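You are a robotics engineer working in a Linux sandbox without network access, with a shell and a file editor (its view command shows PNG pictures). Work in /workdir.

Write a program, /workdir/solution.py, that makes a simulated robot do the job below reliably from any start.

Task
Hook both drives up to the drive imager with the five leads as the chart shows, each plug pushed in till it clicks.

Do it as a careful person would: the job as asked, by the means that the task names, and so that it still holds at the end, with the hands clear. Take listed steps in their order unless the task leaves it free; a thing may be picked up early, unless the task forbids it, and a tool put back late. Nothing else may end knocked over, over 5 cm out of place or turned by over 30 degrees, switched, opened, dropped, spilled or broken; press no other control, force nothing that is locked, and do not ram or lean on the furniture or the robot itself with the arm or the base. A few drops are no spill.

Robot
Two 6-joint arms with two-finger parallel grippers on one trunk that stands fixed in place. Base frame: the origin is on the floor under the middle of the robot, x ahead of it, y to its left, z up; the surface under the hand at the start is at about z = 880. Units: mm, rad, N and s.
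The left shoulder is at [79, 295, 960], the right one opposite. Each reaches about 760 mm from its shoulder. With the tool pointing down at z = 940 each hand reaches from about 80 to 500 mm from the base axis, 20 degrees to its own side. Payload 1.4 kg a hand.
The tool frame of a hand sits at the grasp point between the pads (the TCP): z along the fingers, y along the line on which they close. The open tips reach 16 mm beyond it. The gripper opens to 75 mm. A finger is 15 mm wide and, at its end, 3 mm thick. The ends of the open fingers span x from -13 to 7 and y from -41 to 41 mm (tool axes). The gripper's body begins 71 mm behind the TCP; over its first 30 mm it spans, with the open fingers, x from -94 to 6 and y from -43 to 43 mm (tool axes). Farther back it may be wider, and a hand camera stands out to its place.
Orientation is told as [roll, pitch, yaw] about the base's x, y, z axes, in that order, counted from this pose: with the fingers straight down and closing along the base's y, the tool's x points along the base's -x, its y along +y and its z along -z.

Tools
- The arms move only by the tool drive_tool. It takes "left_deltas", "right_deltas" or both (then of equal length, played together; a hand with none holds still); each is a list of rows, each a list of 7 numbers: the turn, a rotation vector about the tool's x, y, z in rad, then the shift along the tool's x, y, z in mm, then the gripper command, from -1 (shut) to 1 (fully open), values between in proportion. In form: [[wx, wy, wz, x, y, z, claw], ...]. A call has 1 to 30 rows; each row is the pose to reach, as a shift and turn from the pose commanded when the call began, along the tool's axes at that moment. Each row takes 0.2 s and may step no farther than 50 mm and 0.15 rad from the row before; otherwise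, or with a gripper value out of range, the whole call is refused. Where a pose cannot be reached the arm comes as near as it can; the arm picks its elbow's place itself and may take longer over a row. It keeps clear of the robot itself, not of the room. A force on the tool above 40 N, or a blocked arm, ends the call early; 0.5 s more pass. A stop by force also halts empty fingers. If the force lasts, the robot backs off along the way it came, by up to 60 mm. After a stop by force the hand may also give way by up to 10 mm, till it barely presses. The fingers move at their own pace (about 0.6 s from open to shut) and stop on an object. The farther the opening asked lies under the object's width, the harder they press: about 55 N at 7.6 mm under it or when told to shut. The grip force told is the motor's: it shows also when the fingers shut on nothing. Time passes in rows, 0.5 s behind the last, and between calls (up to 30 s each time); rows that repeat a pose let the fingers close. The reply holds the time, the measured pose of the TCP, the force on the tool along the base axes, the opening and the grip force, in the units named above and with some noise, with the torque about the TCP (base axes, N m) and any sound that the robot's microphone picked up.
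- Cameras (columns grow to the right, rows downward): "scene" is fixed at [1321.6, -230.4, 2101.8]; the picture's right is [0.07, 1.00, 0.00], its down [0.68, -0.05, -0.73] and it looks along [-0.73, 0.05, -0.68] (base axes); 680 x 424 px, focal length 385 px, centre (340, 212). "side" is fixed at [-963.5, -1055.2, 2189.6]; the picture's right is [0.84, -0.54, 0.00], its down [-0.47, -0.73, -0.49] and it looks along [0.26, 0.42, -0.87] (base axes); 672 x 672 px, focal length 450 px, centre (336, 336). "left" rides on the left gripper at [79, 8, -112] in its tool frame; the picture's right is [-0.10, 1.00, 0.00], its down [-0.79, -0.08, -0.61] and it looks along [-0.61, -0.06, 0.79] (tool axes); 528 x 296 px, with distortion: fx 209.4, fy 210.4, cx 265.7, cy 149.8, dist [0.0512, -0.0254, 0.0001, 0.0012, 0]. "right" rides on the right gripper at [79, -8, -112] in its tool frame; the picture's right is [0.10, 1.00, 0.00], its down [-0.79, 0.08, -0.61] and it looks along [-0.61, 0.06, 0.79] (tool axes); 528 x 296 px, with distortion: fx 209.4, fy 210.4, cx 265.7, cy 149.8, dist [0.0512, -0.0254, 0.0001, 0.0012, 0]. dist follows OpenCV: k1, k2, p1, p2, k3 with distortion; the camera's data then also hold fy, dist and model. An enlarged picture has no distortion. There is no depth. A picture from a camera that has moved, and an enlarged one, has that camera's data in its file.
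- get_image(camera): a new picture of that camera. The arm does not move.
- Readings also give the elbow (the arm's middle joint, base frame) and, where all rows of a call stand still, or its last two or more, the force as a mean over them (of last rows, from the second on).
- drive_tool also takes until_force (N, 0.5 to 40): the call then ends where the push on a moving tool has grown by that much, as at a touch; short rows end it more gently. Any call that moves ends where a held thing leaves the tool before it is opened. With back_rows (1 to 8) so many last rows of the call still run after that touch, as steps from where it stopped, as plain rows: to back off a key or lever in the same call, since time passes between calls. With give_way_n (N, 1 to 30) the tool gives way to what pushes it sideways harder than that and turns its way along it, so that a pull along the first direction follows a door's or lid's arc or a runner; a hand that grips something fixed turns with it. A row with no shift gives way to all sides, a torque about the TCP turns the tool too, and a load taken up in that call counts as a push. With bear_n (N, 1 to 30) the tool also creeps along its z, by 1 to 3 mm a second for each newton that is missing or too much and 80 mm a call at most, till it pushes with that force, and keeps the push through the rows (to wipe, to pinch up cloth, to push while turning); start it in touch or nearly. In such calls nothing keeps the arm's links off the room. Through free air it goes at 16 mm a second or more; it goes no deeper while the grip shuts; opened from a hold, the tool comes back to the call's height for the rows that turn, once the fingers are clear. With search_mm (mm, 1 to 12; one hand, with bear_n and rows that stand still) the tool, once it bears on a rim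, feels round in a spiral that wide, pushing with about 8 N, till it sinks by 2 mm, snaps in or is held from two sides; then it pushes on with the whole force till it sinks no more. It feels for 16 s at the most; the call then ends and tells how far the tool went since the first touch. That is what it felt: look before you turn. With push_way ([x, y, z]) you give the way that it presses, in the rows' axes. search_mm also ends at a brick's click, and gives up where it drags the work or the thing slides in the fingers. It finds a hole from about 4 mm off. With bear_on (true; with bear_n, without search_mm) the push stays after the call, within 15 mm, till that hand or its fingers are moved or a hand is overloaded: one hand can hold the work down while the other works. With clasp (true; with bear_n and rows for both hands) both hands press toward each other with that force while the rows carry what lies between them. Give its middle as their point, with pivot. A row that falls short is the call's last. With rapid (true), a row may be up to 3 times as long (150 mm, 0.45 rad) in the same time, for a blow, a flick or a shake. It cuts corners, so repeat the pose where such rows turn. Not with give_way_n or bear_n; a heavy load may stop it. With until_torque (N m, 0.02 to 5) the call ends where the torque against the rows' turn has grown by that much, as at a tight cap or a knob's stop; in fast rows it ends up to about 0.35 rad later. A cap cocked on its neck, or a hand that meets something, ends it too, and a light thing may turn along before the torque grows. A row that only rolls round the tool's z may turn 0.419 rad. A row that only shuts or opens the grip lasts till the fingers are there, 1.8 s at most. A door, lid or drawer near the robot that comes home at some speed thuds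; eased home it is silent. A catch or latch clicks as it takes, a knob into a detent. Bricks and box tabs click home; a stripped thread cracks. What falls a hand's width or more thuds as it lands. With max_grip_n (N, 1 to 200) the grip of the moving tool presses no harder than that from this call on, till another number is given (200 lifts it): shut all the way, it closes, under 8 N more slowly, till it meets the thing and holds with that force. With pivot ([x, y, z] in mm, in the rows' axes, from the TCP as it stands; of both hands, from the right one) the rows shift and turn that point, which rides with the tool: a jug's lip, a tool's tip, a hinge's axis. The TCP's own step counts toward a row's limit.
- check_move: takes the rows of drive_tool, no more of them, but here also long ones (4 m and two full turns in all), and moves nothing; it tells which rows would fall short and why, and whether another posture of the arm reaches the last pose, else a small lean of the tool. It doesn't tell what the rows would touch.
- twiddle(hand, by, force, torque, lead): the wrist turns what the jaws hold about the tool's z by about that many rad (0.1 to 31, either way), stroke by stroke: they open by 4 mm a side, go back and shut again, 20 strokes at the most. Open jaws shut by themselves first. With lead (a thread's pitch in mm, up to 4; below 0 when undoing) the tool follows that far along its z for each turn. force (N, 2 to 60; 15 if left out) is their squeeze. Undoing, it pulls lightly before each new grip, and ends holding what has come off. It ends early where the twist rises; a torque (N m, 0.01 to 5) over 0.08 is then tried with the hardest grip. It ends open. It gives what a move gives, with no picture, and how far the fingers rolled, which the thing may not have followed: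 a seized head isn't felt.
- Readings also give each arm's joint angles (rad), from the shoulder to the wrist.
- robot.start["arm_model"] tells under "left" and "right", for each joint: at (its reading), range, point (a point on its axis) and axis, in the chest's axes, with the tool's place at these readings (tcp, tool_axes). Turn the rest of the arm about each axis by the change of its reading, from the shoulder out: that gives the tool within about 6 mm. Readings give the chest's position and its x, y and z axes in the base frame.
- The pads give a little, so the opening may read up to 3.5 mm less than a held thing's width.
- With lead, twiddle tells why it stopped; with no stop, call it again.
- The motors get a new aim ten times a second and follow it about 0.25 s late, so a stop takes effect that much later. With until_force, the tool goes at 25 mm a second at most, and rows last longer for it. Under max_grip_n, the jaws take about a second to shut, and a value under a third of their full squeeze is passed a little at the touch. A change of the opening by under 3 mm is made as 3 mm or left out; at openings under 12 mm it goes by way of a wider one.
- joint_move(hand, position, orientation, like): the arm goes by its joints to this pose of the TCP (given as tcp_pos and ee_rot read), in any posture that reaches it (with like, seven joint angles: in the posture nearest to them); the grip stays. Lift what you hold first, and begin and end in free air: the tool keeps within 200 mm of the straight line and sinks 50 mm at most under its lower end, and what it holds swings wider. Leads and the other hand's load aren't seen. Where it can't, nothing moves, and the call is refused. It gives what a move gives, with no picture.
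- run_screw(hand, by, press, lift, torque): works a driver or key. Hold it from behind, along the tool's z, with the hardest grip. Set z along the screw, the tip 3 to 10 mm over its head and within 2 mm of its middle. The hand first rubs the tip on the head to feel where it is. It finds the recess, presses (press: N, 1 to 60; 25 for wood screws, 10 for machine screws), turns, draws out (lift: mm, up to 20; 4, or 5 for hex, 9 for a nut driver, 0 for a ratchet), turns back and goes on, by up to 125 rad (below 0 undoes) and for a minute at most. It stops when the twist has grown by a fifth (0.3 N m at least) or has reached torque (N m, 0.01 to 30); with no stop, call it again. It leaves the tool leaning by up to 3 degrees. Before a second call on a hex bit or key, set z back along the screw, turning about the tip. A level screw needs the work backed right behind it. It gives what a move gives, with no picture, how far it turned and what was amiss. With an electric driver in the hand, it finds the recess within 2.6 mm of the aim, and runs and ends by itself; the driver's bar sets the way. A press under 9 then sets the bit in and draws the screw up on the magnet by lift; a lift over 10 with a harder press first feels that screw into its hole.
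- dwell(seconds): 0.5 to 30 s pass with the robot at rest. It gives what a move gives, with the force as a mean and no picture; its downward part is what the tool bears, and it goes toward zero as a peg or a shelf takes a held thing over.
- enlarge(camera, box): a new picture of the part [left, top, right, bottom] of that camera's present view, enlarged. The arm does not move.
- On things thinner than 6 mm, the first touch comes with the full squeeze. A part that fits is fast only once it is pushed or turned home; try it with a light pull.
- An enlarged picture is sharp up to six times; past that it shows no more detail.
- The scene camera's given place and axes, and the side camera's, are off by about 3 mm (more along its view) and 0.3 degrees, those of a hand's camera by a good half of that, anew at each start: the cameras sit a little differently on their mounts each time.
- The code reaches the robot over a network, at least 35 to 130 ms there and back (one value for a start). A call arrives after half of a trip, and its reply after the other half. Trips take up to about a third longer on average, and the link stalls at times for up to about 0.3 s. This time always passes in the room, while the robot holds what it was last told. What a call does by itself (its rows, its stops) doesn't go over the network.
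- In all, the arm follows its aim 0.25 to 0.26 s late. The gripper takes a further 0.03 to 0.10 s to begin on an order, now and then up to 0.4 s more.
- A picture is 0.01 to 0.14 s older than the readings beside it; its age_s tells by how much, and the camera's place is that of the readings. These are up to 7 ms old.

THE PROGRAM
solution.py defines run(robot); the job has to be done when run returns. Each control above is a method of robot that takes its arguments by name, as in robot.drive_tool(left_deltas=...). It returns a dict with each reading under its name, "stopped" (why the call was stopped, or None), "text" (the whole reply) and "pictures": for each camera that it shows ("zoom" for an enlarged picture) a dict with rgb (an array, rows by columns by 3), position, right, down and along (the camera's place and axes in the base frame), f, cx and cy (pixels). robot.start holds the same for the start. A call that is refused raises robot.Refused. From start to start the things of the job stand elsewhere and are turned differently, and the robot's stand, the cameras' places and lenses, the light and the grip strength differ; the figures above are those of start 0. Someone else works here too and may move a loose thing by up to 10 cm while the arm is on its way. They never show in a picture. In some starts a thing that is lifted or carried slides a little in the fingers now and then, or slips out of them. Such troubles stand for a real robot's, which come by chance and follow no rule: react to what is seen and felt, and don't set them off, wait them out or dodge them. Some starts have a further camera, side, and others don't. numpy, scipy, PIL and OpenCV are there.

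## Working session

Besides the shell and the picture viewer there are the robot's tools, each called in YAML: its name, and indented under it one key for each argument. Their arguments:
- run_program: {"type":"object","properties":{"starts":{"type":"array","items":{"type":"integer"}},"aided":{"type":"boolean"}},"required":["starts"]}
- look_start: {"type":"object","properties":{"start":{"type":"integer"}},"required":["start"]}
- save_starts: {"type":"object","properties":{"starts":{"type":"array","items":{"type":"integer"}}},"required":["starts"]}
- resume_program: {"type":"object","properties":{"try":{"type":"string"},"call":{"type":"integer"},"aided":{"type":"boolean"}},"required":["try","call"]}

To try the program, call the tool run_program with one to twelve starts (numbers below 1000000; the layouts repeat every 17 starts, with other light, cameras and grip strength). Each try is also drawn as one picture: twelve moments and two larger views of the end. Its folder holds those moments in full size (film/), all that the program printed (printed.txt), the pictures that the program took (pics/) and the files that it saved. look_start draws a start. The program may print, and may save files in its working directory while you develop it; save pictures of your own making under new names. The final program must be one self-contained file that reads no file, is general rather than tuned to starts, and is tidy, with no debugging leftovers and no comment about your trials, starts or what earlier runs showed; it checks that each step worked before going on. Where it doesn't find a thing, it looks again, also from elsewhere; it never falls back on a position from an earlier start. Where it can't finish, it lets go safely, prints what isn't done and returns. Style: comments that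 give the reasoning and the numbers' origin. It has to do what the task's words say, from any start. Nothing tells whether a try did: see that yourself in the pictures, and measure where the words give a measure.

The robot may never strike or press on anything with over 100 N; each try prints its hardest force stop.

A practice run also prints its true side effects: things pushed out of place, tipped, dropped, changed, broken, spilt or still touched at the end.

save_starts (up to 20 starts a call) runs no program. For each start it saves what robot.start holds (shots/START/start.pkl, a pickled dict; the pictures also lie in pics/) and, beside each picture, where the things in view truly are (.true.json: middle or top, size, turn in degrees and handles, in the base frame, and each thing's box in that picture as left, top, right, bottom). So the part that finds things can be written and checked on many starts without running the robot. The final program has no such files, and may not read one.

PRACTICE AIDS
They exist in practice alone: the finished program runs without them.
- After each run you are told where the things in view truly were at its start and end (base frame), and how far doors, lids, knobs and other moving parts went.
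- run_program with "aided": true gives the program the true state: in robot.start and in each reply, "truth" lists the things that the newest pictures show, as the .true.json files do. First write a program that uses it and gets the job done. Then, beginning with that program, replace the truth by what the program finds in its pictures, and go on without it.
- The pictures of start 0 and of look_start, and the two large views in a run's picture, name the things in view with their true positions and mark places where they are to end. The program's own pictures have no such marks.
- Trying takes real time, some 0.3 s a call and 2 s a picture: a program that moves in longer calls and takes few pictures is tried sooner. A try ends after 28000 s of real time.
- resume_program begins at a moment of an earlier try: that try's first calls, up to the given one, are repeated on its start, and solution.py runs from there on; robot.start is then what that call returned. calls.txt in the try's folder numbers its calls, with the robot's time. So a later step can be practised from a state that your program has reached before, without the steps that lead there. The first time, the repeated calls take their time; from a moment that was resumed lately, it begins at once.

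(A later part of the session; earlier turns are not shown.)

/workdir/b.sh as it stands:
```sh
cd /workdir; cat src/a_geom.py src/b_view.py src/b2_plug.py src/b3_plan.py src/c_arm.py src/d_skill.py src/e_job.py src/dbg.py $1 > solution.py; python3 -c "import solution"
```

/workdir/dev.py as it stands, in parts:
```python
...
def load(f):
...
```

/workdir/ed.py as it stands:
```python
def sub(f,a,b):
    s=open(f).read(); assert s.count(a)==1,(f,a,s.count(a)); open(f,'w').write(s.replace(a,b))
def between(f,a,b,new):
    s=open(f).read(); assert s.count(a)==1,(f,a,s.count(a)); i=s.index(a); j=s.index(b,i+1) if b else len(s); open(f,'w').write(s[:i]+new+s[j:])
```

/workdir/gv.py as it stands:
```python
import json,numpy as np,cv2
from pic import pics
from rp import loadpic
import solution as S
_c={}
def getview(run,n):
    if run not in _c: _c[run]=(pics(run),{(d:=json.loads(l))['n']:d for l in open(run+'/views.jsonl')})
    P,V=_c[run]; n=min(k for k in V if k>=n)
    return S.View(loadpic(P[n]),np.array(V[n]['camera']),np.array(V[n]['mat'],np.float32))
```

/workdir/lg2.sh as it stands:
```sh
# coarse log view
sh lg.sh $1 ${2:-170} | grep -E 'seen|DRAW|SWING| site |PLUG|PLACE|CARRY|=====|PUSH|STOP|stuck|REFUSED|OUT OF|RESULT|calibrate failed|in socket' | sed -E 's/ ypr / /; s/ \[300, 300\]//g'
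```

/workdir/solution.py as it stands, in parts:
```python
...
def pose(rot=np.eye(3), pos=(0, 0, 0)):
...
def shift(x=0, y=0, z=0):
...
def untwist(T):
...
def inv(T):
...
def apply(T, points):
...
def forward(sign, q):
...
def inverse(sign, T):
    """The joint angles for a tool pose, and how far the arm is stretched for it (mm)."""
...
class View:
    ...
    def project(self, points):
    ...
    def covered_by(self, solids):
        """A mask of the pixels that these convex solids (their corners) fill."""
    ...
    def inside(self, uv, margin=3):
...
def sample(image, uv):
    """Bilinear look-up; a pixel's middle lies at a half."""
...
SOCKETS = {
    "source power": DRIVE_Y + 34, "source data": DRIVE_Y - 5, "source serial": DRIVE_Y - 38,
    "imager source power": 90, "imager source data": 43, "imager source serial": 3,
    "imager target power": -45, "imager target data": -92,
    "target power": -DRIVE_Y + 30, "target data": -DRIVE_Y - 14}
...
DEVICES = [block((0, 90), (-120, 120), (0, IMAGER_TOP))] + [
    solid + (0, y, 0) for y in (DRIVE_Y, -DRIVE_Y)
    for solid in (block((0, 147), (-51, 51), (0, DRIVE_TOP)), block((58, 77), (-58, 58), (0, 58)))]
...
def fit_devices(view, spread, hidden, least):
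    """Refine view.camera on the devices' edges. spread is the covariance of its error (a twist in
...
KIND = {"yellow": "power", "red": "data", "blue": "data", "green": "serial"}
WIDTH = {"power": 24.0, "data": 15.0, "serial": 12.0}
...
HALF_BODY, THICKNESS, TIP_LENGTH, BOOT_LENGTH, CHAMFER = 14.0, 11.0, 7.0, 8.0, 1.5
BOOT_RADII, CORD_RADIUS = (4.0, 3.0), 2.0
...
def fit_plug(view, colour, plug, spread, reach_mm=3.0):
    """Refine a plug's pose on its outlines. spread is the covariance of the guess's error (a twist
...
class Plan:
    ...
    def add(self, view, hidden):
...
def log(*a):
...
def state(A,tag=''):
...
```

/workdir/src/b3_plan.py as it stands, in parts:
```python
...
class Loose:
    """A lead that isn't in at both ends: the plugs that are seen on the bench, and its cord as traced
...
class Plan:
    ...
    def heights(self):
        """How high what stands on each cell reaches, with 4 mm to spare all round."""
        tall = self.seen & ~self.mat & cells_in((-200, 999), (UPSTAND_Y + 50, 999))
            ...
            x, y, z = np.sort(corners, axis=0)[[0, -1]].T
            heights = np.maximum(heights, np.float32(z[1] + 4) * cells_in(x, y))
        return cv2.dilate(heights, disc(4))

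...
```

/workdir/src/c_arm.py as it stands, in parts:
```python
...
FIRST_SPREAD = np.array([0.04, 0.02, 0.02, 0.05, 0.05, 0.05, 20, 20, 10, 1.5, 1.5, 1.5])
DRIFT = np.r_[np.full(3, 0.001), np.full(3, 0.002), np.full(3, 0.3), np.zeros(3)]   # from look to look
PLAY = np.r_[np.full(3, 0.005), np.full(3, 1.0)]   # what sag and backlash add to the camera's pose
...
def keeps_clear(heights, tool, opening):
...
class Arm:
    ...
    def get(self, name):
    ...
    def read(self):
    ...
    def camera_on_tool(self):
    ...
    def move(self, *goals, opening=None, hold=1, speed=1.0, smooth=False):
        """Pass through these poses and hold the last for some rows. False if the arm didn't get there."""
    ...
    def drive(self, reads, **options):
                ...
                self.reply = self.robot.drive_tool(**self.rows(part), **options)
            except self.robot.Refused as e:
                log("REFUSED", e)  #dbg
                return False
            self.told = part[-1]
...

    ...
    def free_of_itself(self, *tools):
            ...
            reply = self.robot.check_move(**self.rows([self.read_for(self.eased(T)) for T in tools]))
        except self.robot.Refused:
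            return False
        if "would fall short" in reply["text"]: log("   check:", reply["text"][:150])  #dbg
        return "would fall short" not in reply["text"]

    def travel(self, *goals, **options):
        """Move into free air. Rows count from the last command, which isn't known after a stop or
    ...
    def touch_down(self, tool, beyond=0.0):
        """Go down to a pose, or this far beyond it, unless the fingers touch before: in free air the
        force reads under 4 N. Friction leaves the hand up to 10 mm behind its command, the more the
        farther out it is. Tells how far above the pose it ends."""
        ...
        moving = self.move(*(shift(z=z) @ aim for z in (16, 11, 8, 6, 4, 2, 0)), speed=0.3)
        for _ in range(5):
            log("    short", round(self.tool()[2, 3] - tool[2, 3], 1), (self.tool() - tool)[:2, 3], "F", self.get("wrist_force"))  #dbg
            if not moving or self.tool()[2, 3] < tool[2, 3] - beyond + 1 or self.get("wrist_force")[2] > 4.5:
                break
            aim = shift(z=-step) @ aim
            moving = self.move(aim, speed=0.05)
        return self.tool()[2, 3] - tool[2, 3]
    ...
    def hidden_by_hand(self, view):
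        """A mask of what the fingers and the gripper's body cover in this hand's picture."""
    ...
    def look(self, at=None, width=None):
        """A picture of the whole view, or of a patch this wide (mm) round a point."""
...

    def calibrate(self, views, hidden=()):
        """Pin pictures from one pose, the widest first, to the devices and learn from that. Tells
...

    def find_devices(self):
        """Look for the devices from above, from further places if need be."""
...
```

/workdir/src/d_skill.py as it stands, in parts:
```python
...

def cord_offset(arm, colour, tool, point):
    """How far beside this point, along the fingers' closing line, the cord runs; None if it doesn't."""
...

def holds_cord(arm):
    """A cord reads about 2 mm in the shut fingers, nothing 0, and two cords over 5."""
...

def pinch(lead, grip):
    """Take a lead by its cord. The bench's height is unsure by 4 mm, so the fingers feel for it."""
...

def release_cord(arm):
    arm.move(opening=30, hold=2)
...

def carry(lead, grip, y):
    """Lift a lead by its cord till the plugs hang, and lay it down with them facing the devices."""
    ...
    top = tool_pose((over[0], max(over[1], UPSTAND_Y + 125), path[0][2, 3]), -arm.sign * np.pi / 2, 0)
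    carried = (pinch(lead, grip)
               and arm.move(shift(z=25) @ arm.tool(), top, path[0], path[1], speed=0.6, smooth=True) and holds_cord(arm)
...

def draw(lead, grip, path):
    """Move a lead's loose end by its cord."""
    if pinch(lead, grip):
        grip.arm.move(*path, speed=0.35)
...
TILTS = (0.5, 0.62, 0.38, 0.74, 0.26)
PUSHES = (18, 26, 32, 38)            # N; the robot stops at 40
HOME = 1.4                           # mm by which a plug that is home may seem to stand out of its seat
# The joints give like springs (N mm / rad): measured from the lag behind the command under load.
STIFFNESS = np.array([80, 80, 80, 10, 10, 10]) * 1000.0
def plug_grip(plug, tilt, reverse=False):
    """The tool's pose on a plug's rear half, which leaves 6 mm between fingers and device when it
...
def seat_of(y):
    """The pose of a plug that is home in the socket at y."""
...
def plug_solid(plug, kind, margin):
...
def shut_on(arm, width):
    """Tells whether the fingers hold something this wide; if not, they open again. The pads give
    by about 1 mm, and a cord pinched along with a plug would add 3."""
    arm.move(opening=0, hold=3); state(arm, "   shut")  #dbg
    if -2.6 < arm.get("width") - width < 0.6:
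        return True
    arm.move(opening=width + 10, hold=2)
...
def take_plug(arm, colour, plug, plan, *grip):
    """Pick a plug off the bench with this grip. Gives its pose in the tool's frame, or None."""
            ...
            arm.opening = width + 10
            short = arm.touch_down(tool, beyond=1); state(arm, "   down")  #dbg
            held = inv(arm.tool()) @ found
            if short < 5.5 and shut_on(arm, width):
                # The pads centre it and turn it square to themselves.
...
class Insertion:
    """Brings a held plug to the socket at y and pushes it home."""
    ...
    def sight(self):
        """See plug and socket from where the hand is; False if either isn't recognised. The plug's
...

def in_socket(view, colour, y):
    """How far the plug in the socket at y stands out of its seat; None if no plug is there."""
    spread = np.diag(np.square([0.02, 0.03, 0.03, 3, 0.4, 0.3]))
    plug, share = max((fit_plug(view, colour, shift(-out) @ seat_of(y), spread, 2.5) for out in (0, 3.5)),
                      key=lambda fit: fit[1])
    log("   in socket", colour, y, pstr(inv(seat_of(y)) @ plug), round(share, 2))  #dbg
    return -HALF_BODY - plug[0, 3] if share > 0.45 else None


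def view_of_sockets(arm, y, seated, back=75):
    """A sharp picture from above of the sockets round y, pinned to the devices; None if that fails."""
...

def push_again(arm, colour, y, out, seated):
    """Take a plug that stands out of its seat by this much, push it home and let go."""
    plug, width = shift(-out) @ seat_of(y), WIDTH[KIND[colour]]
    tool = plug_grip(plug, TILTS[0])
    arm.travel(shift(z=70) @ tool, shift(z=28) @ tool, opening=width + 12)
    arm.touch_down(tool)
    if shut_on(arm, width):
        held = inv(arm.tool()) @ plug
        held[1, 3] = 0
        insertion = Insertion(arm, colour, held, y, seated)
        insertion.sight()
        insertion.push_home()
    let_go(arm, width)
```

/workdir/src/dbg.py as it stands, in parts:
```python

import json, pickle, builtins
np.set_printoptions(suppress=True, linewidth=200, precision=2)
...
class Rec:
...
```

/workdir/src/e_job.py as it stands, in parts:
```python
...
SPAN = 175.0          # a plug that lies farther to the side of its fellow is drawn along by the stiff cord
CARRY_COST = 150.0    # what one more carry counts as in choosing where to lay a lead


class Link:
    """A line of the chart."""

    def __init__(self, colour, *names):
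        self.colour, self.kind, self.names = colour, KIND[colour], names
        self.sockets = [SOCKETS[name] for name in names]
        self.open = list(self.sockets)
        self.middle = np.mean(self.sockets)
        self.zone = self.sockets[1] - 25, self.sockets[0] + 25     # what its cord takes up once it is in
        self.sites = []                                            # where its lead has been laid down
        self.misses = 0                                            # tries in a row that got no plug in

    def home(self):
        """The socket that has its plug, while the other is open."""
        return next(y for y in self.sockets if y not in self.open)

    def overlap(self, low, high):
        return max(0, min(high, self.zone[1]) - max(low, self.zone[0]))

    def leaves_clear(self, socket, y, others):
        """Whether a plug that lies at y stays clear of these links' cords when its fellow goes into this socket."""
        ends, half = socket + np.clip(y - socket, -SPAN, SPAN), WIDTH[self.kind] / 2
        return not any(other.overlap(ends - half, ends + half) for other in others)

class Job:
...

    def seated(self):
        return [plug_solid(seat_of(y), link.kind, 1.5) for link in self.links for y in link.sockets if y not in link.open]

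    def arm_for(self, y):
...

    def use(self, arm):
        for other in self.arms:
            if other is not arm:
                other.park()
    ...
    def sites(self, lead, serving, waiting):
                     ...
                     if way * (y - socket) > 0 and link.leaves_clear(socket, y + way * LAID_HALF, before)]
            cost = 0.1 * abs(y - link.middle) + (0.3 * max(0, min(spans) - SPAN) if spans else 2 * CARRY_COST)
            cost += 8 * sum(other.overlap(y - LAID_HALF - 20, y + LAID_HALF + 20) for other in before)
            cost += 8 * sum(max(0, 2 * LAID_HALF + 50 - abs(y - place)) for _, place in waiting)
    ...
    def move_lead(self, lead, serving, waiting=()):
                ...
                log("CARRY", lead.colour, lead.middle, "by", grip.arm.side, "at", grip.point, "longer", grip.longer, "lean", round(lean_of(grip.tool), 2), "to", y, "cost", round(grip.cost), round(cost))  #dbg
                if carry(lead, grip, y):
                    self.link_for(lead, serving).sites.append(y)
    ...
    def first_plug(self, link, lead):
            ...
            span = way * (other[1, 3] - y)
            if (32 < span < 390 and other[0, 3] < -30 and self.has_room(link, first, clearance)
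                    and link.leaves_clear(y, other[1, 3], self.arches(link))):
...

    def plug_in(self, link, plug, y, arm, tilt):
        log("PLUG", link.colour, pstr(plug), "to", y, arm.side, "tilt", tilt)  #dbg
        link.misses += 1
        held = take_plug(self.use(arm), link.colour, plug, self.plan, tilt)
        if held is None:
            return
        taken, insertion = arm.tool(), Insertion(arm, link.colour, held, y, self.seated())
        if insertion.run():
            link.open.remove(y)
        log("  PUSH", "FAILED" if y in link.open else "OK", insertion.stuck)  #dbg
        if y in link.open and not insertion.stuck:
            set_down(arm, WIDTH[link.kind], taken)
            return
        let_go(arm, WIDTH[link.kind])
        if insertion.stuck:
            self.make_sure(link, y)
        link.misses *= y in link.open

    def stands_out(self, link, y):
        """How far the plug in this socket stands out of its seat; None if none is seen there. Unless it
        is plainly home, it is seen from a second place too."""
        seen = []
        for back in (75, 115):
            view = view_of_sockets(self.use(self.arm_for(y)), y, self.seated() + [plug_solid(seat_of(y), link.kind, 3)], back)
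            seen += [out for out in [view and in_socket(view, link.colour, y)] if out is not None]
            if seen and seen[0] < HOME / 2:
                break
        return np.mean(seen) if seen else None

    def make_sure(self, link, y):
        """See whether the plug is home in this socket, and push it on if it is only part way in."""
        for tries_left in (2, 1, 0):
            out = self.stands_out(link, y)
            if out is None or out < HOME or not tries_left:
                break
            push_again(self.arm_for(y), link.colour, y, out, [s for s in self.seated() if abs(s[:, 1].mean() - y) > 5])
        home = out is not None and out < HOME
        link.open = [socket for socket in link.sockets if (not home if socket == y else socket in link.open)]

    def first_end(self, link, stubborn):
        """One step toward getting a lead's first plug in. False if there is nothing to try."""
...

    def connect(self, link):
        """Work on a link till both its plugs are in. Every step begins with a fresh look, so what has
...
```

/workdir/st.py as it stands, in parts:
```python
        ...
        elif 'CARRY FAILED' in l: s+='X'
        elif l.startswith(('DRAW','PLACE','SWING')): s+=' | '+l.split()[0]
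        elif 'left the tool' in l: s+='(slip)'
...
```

```bash
cd /workdir; grep -n -e 'cal fit' -e 'calibrate failed' -e ' seen ' -e '^PLUG' -e '^CARRY' -e labels runs/028_start30/log.txt | sed -E 's/ +/ /g' | cut -c1-110 | awk '/PLUG yellow \[-70.4/{f=NR} {a[NR]=$0} END{for(i=1;i<=12;i++)print a[i]; print "..."; for(i=f-14;i<=f+22;i++)print a[i]}'; grep -c 'calibrate failed' runs/028_*/log.txt | tr '\n' ' '
```

```text
1:labels left 478.0 -48.0 4.440892098500626e-16 0.386625862709991
2: cal fit 0.97 [ 1.67 3.07 -1.11 -19.82 4.73 -4.44]
3:labels right 490.0 -32.0 -0.12499999999999967 0.3713254007218012
4: cal fit 0.86 [ -0.6 -2.57 -0.22 13.7 -6.22 -10.73]
6: cal fit 0.79 [ 0.17 1.01 0.37 15.23 -0.85 1.61]
7: cal fit 0.97 [-0.18 -0.07 0.19 0.1 -1.34 0.82]
8:20 seen blue (-48,37,0) (-47,95,0) [300, 300] | green (-94,-55,-8) (-86,0,-9) [300, 300] | red (-71,-174,-2)
9:CARRY blue [-48.16 66.5 ] by right at [-199.68 64.39] longer 150.0 lean 0.0 to -264.0 cost 0 101
13: cal fit 0.79 [ 0.21 0.41 -0.06 1.33 -0.1 -0.16]
14: cal fit 0.96 [ 0.01 0.06 -0.12 0.7 -0.12 0.27]
15:38 seen blue (-48,39,0) (-47,95,0) [300, 300] | green (-86,1,-9) (-94,-52,-8) [300, 300] | red (-70,-173,-2
16:CARRY blue [-47.91 67.4 ] by right at [-198.77 65.62] longer 150.0 lean 0.0 to -258.0 cost 80 205
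...
188: cal fit 0.8 [-0.02 -0. 0.01 -0.02 -0.03 0.03]
191: cal fit 0.83 [ 0.16 0.01 -0.05 0.37 -0.63 -0.83]
192: cal fit 0.72 [-0.05 -0.01 0.02 -0.03 -0.1 0.09]
198: cal fit 0.96 [-0.19 0.28 -0.13 0.01 0.18 0.49]
199: cal fit 0.88 [-0.02 -0.06 0.18 -0.28 -0.04 -0.27]
200:304 seen blue (-151,-190,50) (-100,-193,66) [300, 300] | yellow (29,-376,12) (19,-321,12) [300, 300]
201:CARRY yellow [ 24.6 -349.2] by right at [-125.53 -363.02] longer 162.0 lean 0.0 to -96.0 cost 12 13
209: cal fit 0.97 [-0.13 0.09 -0.01 0.3 -0.09 -0.16]
210: cal fit 0.87 [ 0.04 -0.02 0. -0.14 -0.12 0.21]
211:329 seen blue (-102,-196,60) (-152,-189,49) [300, 300] | yellow (-45,-138,0) (-71,-56,4) [300, 300]
212:CARRY blue [-127.21 -192.86] by right at [-206.85 -314.72] longer 162.0 lean 0.0 to -276.0 cost 22 47
220: cal fit 0.96 [-0.14 0.11 -0.08 0.28 0.09 -0.1 ]
221: cal fit 0.86 [ 0. 0. -0.02 0.07 0.09 0.1 ]
222:354 seen blue (-58,-297,3) (-105,-235,0) [300, 300] | yellow (-45,-137,0) (-70,-56,4) [300, 300]
223:PLUG yellow [-70.4 -56.4 5. ] ypr [ 4.1 -2.1 -2.3] to -45 right tilt 0.5
224: cal fit 0.27 [ 0.04 -1.44 -1.66 -10.03 4. 0.4 ]
225:calibrate failed 0.2698412698412698
227: cal fit 0.97 [-0.11 0.08 -0.06 0.23 -0.05 -0.31]
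228: cal fit 0.89 [-0. 0.01 -0.02 -0.08 -0.08 0. ]
229:370 seen blue (-105,-235,-1) (-57,-297,4) [300, 300] | yellow (-45,-138,0) (-70,-56,4) [300, 300]
230:PLUG yellow [-70.3 -56.1 5. ] ypr [ 4.7 -2. -2.6] to -45 right tilt 0.5
231: cal fit 0.27 [ 0. -1.43 -1.62 -10.11 4.3 1.29]
232:calibrate failed 0.2652439024390244
234: cal fit 0.95 [-0.05 0.02 -0.04 0.14 -0.09 -0.26]
235: cal fit 0.87 [ 0.02 0.01 0.01 0.01 -0.09 0.12]
236:386 seen blue (-105,-235,-1) (-58,-297,4) [300, 300] | yellow (-45,-138,0) (-70,-56,3) [300, 300]
237:CARRY yellow [-58.06 -97.51] by right at [-204.57 -120.57] longer 150.0 lean 0.0 to -114.0 cost 0 0
244: cal fit 0.96 [-0.06 0.03 -0.04 0.05 -0.09 0.02]
245: cal fit 0.86 [-0.05 -0.04 -0.03 0.1 0.04 0.04]
246:410 seen blue (-57,-297,4) (-104,-235,0) [300, 300] | yellow (-57,-89,0) (-60,-164,-4) [300, 300]
247:PLUG yellow [ -60.7 -164.7 5.1] ypr [-4.6 -1. 2.7] to -185.0 right tilt 0.5
248: cal fit 0.62 [ 0.28 -1.3 -2.27 -7.97 -0.64 -2.45]
255: cal fit 0.73 [ 0.2 -0.05 -0.48 0.34 0.7 0.23]
256: cal fit 0.69 [ 0.1 -0.01 -0.04 -0.11 0.44 -0.23]
259: cal fit 0.74 [ 0.31 0.14 -0.37 0.32 -0.71 -0.73]
260: cal fit 0.66 [ 0.09 -0.06 -0.02 0.06 0.36 -0.32]
265: cal fit 0.9 [-0.49 -0.22 0.2 0.55 0.9 1.18]
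runs/028_start17/log.txt:0 runs/028_start18/log.txt:0 runs/028_start19/log.txt:1 runs/028_start22/log.txt:0 runs/028_start23/log.txt:0 runs/028_start24/log.txt:0 runs/028_start26/log.txt:0 runs/028_start27/log.txt:1 runs/028_start28/log.txt:0 runs/028_start30/log.txt:2 runs/028_start31/log.txt:0 runs/028_start33/log.txt:0 
```

```bash
cd /workdir; python3 - <<'EOF'
from ed import *
f='src/c_arm.py'
between(f,'    def calibrate(self','    def find_devices','''    def pin(self, views, camera, spread, hidden):
        """Fit pictures from one pose, the widest first, to the devices, from this guess of the camera's
        pose and its covariance. Gives the share of edges found in the best one, and both anew."""
        best = 0.0
        for view in views:
            guess, view.camera = view.camera, camera
            mask = np.maximum(self.hidden_by_hand(view), view.covered_by(hidden))
            fit = fit_devices(view, spread, mask, least=10 if best else 25)
            view.camera = guess
            log("  cal fit", fit and round(fit[2], 2), fit and untwist(inv(camera) @ fit[0]) * [57, 57, 57, 1, 1, 1])  #dbg
            if fit and fit[2] > 0.5:
                camera, spread, best = fit[0], np.linalg.inv(np.linalg.inv(spread) + fit[1]), max(best, fit[2])
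        return best, camera, spread

    def calibrate(self, views, hidden=()):
        """Learn the arm's errors from these pictures by a Kalman filter's step. Tells whether the
        devices were recognised. If they fit poorly, what was learnt in other postures is doubted."""
        def camera(errors):
            tool = shift(*-errors[6:9]) @ forward(self.sign, joints + errors[:6])
            return tool @ shift(*errors[9:]) @ self.mount

        joints = inverse(self.sign, views[0].read)[0]
        expected = camera(self.errors)
        J = np.array([untwist(inv(expected) @ camera(self.errors + d)) / 1e-4 for d in np.eye(12) * 1e-4]).T
        best = (0.0,)
        for doubt in (DRIFT, FIRST_SPREAD / 2):
            if best[0] < 0.7:
                prior = self.spread + np.diag(doubt**2)
                before = J @ prior @ J.T + np.diag(PLAY**2)
                fit = self.pin(views, expected, before, hidden)
                best = (*fit, before, prior) if fit[0] > best[0] + 0.1 else best
        if not best[0]:
            log("calibrate failed")  #dbg
            return False
        _, found, after, before, prior = best
        gain = prior @ J.T @ np.linalg.inv(before)
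        self.errors = self.errors + gain @ untwist(inv(expected) @ found)
        self.spread = prior - gain @ (before - after) @ gain.T
        self.play = self.camera_on_tool() @ inv(camera(self.errors)) @ found @ inv(self.camera_on_tool())
        for view in views:
            view.camera = found
        return True

''')
between(f,'        for _ in range(5):\n            log("    short"','            aim = shift(z=-step)','''        for _ in range(5):
            short = self.tool()[2, 3] - tool[2, 3]
            log("    short", round(short, 1), (self.tool() - tool)[:2, 3], "F", self.get("wrist_force"))  #dbg
            if not moving or short < 1 - beyond or self.get("wrist_force")[2] > (6.5 if short > 2 else 4.5):
                break
''')
sub(f,'''in free air the
        force reads under 4 N.''','''in free air the
        force reads under 4 N, seldom 5.''')
f='src/b3_plan.py'
sub(f,'np.float32(z[1] + 4)','np.float32(z[1] + 9)')
sub(f,'"""How high what stands on each cell reaches, with 4 mm to spare all round."""','"""How high what stands on each cell reaches, with some millimetres to spare all round."""')
f='src/d_skill.py'
between(f,'def cord_offset(','def holds_cord','''def cord_offset(view, hidden, lead, point):
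    """How far from where the plan has it the cord lies round this point; None if it isn't found.
    What is hidden counts neither way, and along a straight cord the least shift is taken."""
    line = np.vstack([np.linspace(cord[:-1], cord[1:], 2, endpoint=False).reshape(-1, 2) for cord in lead.cords])
    distance = np.linalg.norm(line - point, axis=1)
    line, weight = line[distance < 50], np.exp(-(distance[distance < 50] / 25) ** 2)
    shifts = np.stack(np.meshgrid(*[np.arange(-30, 30.1)] * 2), -1).reshape(-1, 2)
    uv = view.project(np.insert(line[:, None] + shifts, 2, CORD_RADIUS, axis=2))
    mm = view.f / apply(inv(view.camera), (*point, 0))[2]
    found = sample(cv2.GaussianBlur(view.maps[lead.colour], (0, 0), 1.2 * mm), uv)
    score = weight @ np.where(view.inside(uv) & (sample(hidden, uv) < 0.5), found, 0.3) / weight.sum()
    best = (score - 0.004 * np.linalg.norm(shifts, axis=1)).argmax()
    log("   cord offset", shifts[best], round(score[best], 2))  #dbg
    return shifts[best] if score[best] > 0.42 else None


''')
between(f,'def pinch(','def release_cord','''def pinch(lead, grip, plan):
    """Take a lead by its cord. The bench's height is unsure by 4 mm, so the fingers feel for it."""
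    arm = grip.arm
    if not arm.travel(shift(z=130) @ grip.tool, opening=22):
        return False
    arm.calibrate([arm.look()], plan.seated)
    if not arm.travel(shift(z=30) @ grip.tool):
        return False
    view = arm.look((*grip.point, CORD_RADIUS), 170)
    offset = cord_offset(view, np.maximum(arm.hidden_by_hand(view), view.covered_by(DEVICES)), lead, grip.point)
    if offset is None or not keeps_clear(plan.heights(), shift(*offset / 2, 2) @ grip.tool, 18):
        return False
    arm.touch_down(shift(*offset, 0) @ grip.tool, beyond=5)
    state(arm, "   down")  #dbg
    arm.move(opening=0, hold=4)
    state(arm, "   shut")  #dbg
    return holds_cord(arm) and arm.move(shift(z=12) @ arm.tool(), speed=0.3, hold=0)


''')
sub(f,'def carry(lead, grip, y):','def carry(lead, grip, y, plan):')
sub(f,'carried = (pinch(lead, grip)','carried = (pinch(lead, grip, plan)')
sub(f,'def draw(lead, grip, path):','def draw(lead, grip, path, plan):')
sub(f,'    if pinch(lead, grip):','    if pinch(lead, grip, plan):')
sub(f,'''    arm.move(opening=0, hold=3); state(arm, "   shut")  #dbg
''','''    arm.move(opening=0, hold=3)
    state(arm, "   shut")  #dbg
''')
sub(f,'''            short = arm.touch_down(tool, beyond=1); state(arm, "   down")  #dbg
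''','''            short = arm.touch_down(tool, beyond=1)
            state(arm, "   down")  #dbg
''')
f='src/e_job.py'
sub(f,'if carry(lead, grip, y):','if carry(lead, grip, y, self.plan):')
sub(f,'draw(lead, grip, path)','draw(lead, grip, path, self.plan)')
sub(f,'''            cost = 0.1 * abs(y - link.middle) + (0.3 * max(0, min(spans) - SPAN) if spans else 2 * CARRY_COST)
''','''            span = min(spans, default=np.inf)
            cost = 0.1 * abs(y - link.middle) + (0.3 * max(0, span - SPAN) if span < MOST_SPAN - 15 else 2 * CARRY_COST)
''')
sub(f,'32 < span < 390','32 < span < MOST_SPAN')
sub(f,'''CARRY_COST = 150.0 ''','''MOST_SPAN = 390.0     # and that far at most, so that it is drawn a cord's length and no more
CARRY_COST = 150.0 ''')
EOF
sh b.sh; cat > t7.py <<'EOF'
import pickle,glob
from gv import *
from solution import *
import solution
ims=[]
for f in sorted(glob.glob('runs/028_*/cords.pkl')):
    run=f[:-10]
    for d in pickle.load(open(f,'rb')):
        v=getview(run,d['n']); v.camera=d['camera']
        lead=Loose(d['colour'],[],d['cords']); msg=[]
        solution.log=lambda *a: msg.append(a)
        o=cord_offset(v,np.maximum(d['hidden'],v.covered_by(DEVICES)),lead,d['point'])
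        ac=d['tool'][:2,1]/np.linalg.norm(d['tool'][:2,1])
        print(run[-2:],d['n'],d['side'][0],d['colour'][0],msg[0][1:], 'across',None if o is None else round(o@ac,1),'old',None if d['old'] is None else round(d['old']@ac,1))
EOF
python3 t7.py
```

```text
19 25 r b (array([-21.,  -2.]), np.float64(0.73)) across 21.1 old 21.0
19 107 l r (array([-12.,  -8.]), np.float64(0.82)) across 1.1 old -1.0
19 147 l y (array([-2., -1.]), np.float64(0.86)) across -2.2 old -2.0
19 189 l r (array([-3.,  0.]), np.float64(0.82)) across -2.6 old -2.5
19 216 l r (array([-4., -6.]), np.float64(0.87)) across -2.0 old -2.0
24 25 r b (array([-13.,   7.]), np.float64(0.91)) across 14.7 old 15.0
24 51 l r (array([-4., -6.]), np.float64(0.87)) across -1.4 old -0.5
24 224 l y (array([-2., -1.]), np.float64(0.75)) across -2.1 old -2.0
24 304 r y (array([-1., -3.]), np.float64(0.9)) across 0.8 old 1.5
24 332 r y (array([ 0., -3.]), np.float64(0.85)) across 0.8 old 1.5
24 359 r y (array([-1., -1.]), np.float64(0.85)) across 1.2 old 1.0
26 28 l r (array([ 0., -8.]), np.float64(0.8)) across -5.5 old -6.5
26 53 r b (array([-26.,   5.]), np.float64(0.88)) across 25.4 old None
26 71 r y (array([ 8., -1.]), np.float64(0.75)) across -7.9 old -8.0
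26 97 r b (array([-27.,   5.]), np.float64(0.86)) across 26.9 old None
26 115 r b (array([-27.,  -2.]), np.float64(0.52)) across 19.8 old 14.5
26 139 l r (array([-4.,  0.]), np.float64(0.88)) across -3.9 old -3.0
26 274 l y (array([-2.,  1.]), np.float64(0.87)) across -1.6 old -2.0
27 25 r b (array([-22.,  10.]), np.float64(0.89)) across 24.1 old None
27 43 r b (array([-21.,  11.]), np.float64(0.88)) across 23.7 old 21.5
27 127 l r (array([ -1., -11.]), np.float64(0.75)) across -6.3 old -7.5
27 204 l y (array([-2.,  0.]), np.float64(0.87)) across -2.0 old -2.0
27 288 r y (array([ 1., -7.]), np.float64(0.46)) across 4.0 old None
27 311 r y (array([ 0., -7.]), np.float64(0.48)) across 3.1 old None
27 334 r y (array([1., 1.]), np.float64(0.9)) across 1.1 old 1.5
27 361 r y (array([-6.,  2.]), np.float64(0.76)) across 3.3 old -1.0
27 386 r y (array([-3.,  2.]), np.float64(0.86)) across 2.1 old 2.0
30 25 r b (array([-30.,   5.]), np.float64(0.74)) across 30.4 old None
30 43 r b (array([-30.,   4.]), np.float64(0.74)) across 30.1 old None
30 61 r b (array([-27.,  10.]), np.float64(0.81)) across 22.9 old 18.5
30 139 l r (array([-4., -5.]), np.float64(0.86)) across -2.0 old -2.5
30 219 l y (array([-1.,  1.]), np.float64(0.86)) across -1.3 old -1.5
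33 25 r b (array([1., 3.]), np.float64(0.88)) across 2.9 old 2.0
33 123 l r (array([ 2., -2.]), np.float64(0.88)) across -1.5 old -1.5
33 153 l r (array([0., 1.]), np.float64(0.89)) across -0.3 old 0.0
33 282 r y (array([ 5., -2.]), np.float64(0.86)) across -3.4 old -5.0
33 315 r y (array([-1., -1.]), np.float64(0.87)) across 1.4 old 1.0
```

```bash
cd /workdir; python3 - <<'EOF'
from ed import *
f='src/d_skill.py'
sub(f,'shift(*offset / 2, 2) @ grip.tool, 18)','shift(*offset, 4) @ grip.tool, 18)')
sub(f,'PUSHES = (18, 26, 32, 38)            # N; the robot stops at 40','PUSHES = (18, 26, 32, 38, 44)        # N, up to where the robot stops by itself')
sub(f,'''HOME = 1.4                           # mm by which a plug that is home may seem to stand out of its seat
''','''# A plug that hasn't clicked stops 2 to 3 mm short of its seat, and a picture tells that to about 1 mm.
HOME, HOME_IF_CLICKED = 1.4, 2.2
''')
between(f,'def in_socket(','def view_of_sockets','''def in_socket(view, colour, y):
    """How far the plug in the socket at y stands out of its seat; inf if no plug is there."""
    spread = np.diag(np.square([0.02, 0.03, 0.03, 3, 0.4, 0.3]))
    plug, share = max((fit_plug(view, colour, shift(-out) @ seat_of(y), spread, 2.5) for out in (0, 3.5)),
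                      key=lambda fit: fit[1])
    log("   in socket", colour, y, pstr(inv(seat_of(y)) @ plug), round(share, 2))  #dbg
    return -HALF_BODY - plug[0, 3] if share > 0.45 else np.inf


''')
sub(f,'def view_of_sockets(arm, y, seated, back=75):','def view_of_sockets(arm, y, seated, back):')
between(f,'def push_again(',None,'''def push_again(arm, colour, y, out, seated):
    """Take a plug that stands out of its seat by this much, push and let go. Tells whether it clicked."""
    plug, width, clicked = shift(-out) @ seat_of(y), WIDTH[KIND[colour]], False
    tool = plug_grip(plug, TILTS[0])
    if arm.travel(shift(z=70) @ tool, shift(z=28) @ tool, opening=width + 12):
        if arm.touch_down(tool) < 5.5 and shut_on(arm, width):
            held = inv(arm.tool()) @ plug
            held[1, 3] = 0
            insertion = Insertion(arm, colour, held, y, seated)
            clicked = insertion.sight() and insertion.push_home()
    let_go(arm, width)
    return clicked
''')
f='src/c_arm.py'
sub(f,'''            except self.robot.Refused as e:
                log("REFUSED", e)  #dbg
''','''            except self.robot.Refused:
                log("REFUSED", sys.exc_info()[1])  #dbg
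''')
sub('src/dbg.py','import json, pickle, builtins','import json, pickle, builtins, sys, traceback')
f='src/e_job.py'
between(f,'class Link:','    def overlap(self','''class Link:
    """A line of the chart."""

    def __init__(self, colour, *names):
        self.colour, self.kind, self.names = colour, KIND[colour], names
        self.sockets = [SOCKETS[name] for name in names]
        self.state = dict.fromkeys(self.sockets, "empty")          # or "part way", or "home"
        self.clicked = set()                                       # sockets whose plug was heard to click
        self.middle = np.mean(self.sockets)
        self.zone = self.sockets[1] - 25, self.sockets[0] + 25     # what its cord takes up once it is in
        self.sites = []                                            # where its lead has been laid down
        self.misses = 0                                            # tries in a row that got no plug in

    @property
    def open(self):
        return [y for y in self.sockets if self.state[y] == "empty"]

    @property
    def anchor(self):
        """The socket that has its plug, while the other is open."""
        return next(y for y in self.sockets if y not in self.open)

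''')
s=open(f).read().replace('.home()','.anchor'); open(f,'w').write(s)
between(f,'    def plug_in(self','    def first_end','''    def plug_in(self, link, plug, y, arm, tilt):
        """Take this plug and push it into the socket at y; if it doesn't go in, put it back."""
        log("PLUG", link.colour, pstr(plug), "to", y, arm.side, "tilt", tilt)  #dbg
        link.misses += 1
        held = take_plug(self.use(arm), link.colour, plug, self.plan, tilt)
        if held is None:
            return
        taken, insertion = arm.tool(), Insertion(arm, link.colour, held, y, self.seated())
        if insertion.run():
            log("  PUSH OK")  #dbg
            link.state[y], link.misses = "home", 0
            link.clicked.add(y)
            let_go(arm, WIDTH[link.kind])
        elif insertion.stuck:
            log("  PUSH FAILED True")  #dbg
            # Let go, it straightens itself in the socket.
            link.state[y] = "part way"
            let_go(arm, WIDTH[link.kind])
            self.make_sure(link, y)
        else:
            log("  PUSH FAILED False")  #dbg
            set_down(arm, WIDTH[link.kind], taken)

    def stands_out(self, link, y):
        """How far the plug in this socket stands out of its seat: inf if none is there, None if the
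        socket can't be made out. Unless it is plainly home, it is seen from two places."""
        seen, hidden = [], self.seated() + [plug_solid(seat_of(y), link.kind, 3)]
        for back in (75, 115, 50):
            view = view_of_sockets(self.use(self.arm_for(y)), y, hidden, back)
            if view:
                seen.append(in_socket(view, link.colour, y))
                if seen[0] < HOME / 2 or len(seen) == 2:
                    break
        return np.mean([out for out in seen if out < np.inf] or seen) if seen else None

    def make_sure(self, link, y):
        """See whether the plug is home in this socket, and push it on if it may be only part way in."""
        for pushes in range(3):
            out = self.stands_out(link, y)
            if out is None:
                return
            limit = HOME_IF_CLICKED if pushes and y in link.clicked else HOME
            link.state[y] = "home" if out < limit else "part way" if out < np.inf else "empty"
            if out > HOME_IF_CLICKED:
                link.clicked.discard(y)
            if link.state[y] != "part way" or pushes == 2:
                return
            log("AGAIN", link.colour, y, out)  #dbg
            if push_again(self.arm_for(y), link.colour, y, out, self.seated(but=y)):
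                link.clicked.add(y)

''')
sub(f,'''    def seated(self):
        return [plug_solid(seat_of(y), link.kind, 1.5) for link in self.links for y in link.sockets if y not in link.open]
''','''    def seated(self, but=None):
        """The corners of the plugs that are in their sockets."""
        return [plug_solid(seat_of(y), link.kind, 1.5)
                for link in self.links for y in link.sockets if y not in link.open and y != but]
''')
between(f,'    def connect(self, link):',None,'''    def attempt(self, step, *arguments):
        """A step that breaks off on an error puts down what it holds and counts as one to try again."""
        try:
            return step(*arguments)
        except Exception as error:
            log("ERROR", traceback.format_exc())  #dbg
            print(f"Had to break off {step.__name__}: {error!r}")
            for arm in self.arms:
                if arm.opening == 0:
                    here = arm.tool()
                    set_down(arm, WIDTH["power"], pose(here[:3, :3], (-90, here[1, 3], 20)))
            return True

    def orient(self):
        for arm in self.arms:
            if not arm.oriented:
                self.use(arm).find_devices()

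    def connect(self, link):
        """Work on a link till both its plugs are in. Every step begins with a fresh look, so what has
        slipped or been moved is simply found again. A plug that fails twice is laid down anew."""
        for _ in range(16):
            if not link.open:
                return
            stubborn, link.misses = link.misses >= 2, link.misses if link.misses < 2 else 0
            if not self.attempt(self.first_end if len(link.open) == 2 else self.second_end, link, stubborn):
                return

    def undone(self):
        return [(link, name, link.state[y]) for link in self.links for name, y in zip(link.names, link.sockets)
                if link.state[y] != "home"]

    def do(self):
        """Connect all links and then see that every plug is still home; go over it up to twice more."""
        for _ in range(3):
            self.attempt(self.orient)
            if all(arm.oriented for arm in self.arms):
                for link in self.links:
                    log("=====", link.names)  #dbg
                    self.connect(link)
                for y, link in sorted((y, link) for link in self.links for y in link.sockets):
                    self.attempt(self.make_sure, link, y)
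            if not self.undone():
                return


def run(robot):
    robot = Rec(robot)  #dbg
    job = Job(robot)
    job.use(None)
    job.do()
    job.use(None)
    log("RESULT", job.undone())  #dbg
    for link, name, state in job.undone():
        print(f"Not done: the {link.colour} lead is {'not' if state == 'empty' else 'only part way'} in the {name} socket.")
    if not job.undone():
        print("All ten plugs are home.")
''')
sub(f,'''    def use(self, arm):
''','''    def use(self, arm):
        """Park every arm but this one."""
''')
EOF
sed -i "s/'DRAW','PLACE','SWING'/'DRAW','PLACE','SWING','AGAIN'/" st.py; sed -i 's/seen|DRAW|/seen|AGAIN|ERROR|DRAW|/' lg2.sh; sh b.sh; cp solution.py sol_030.py
```

```text
(no output)
```

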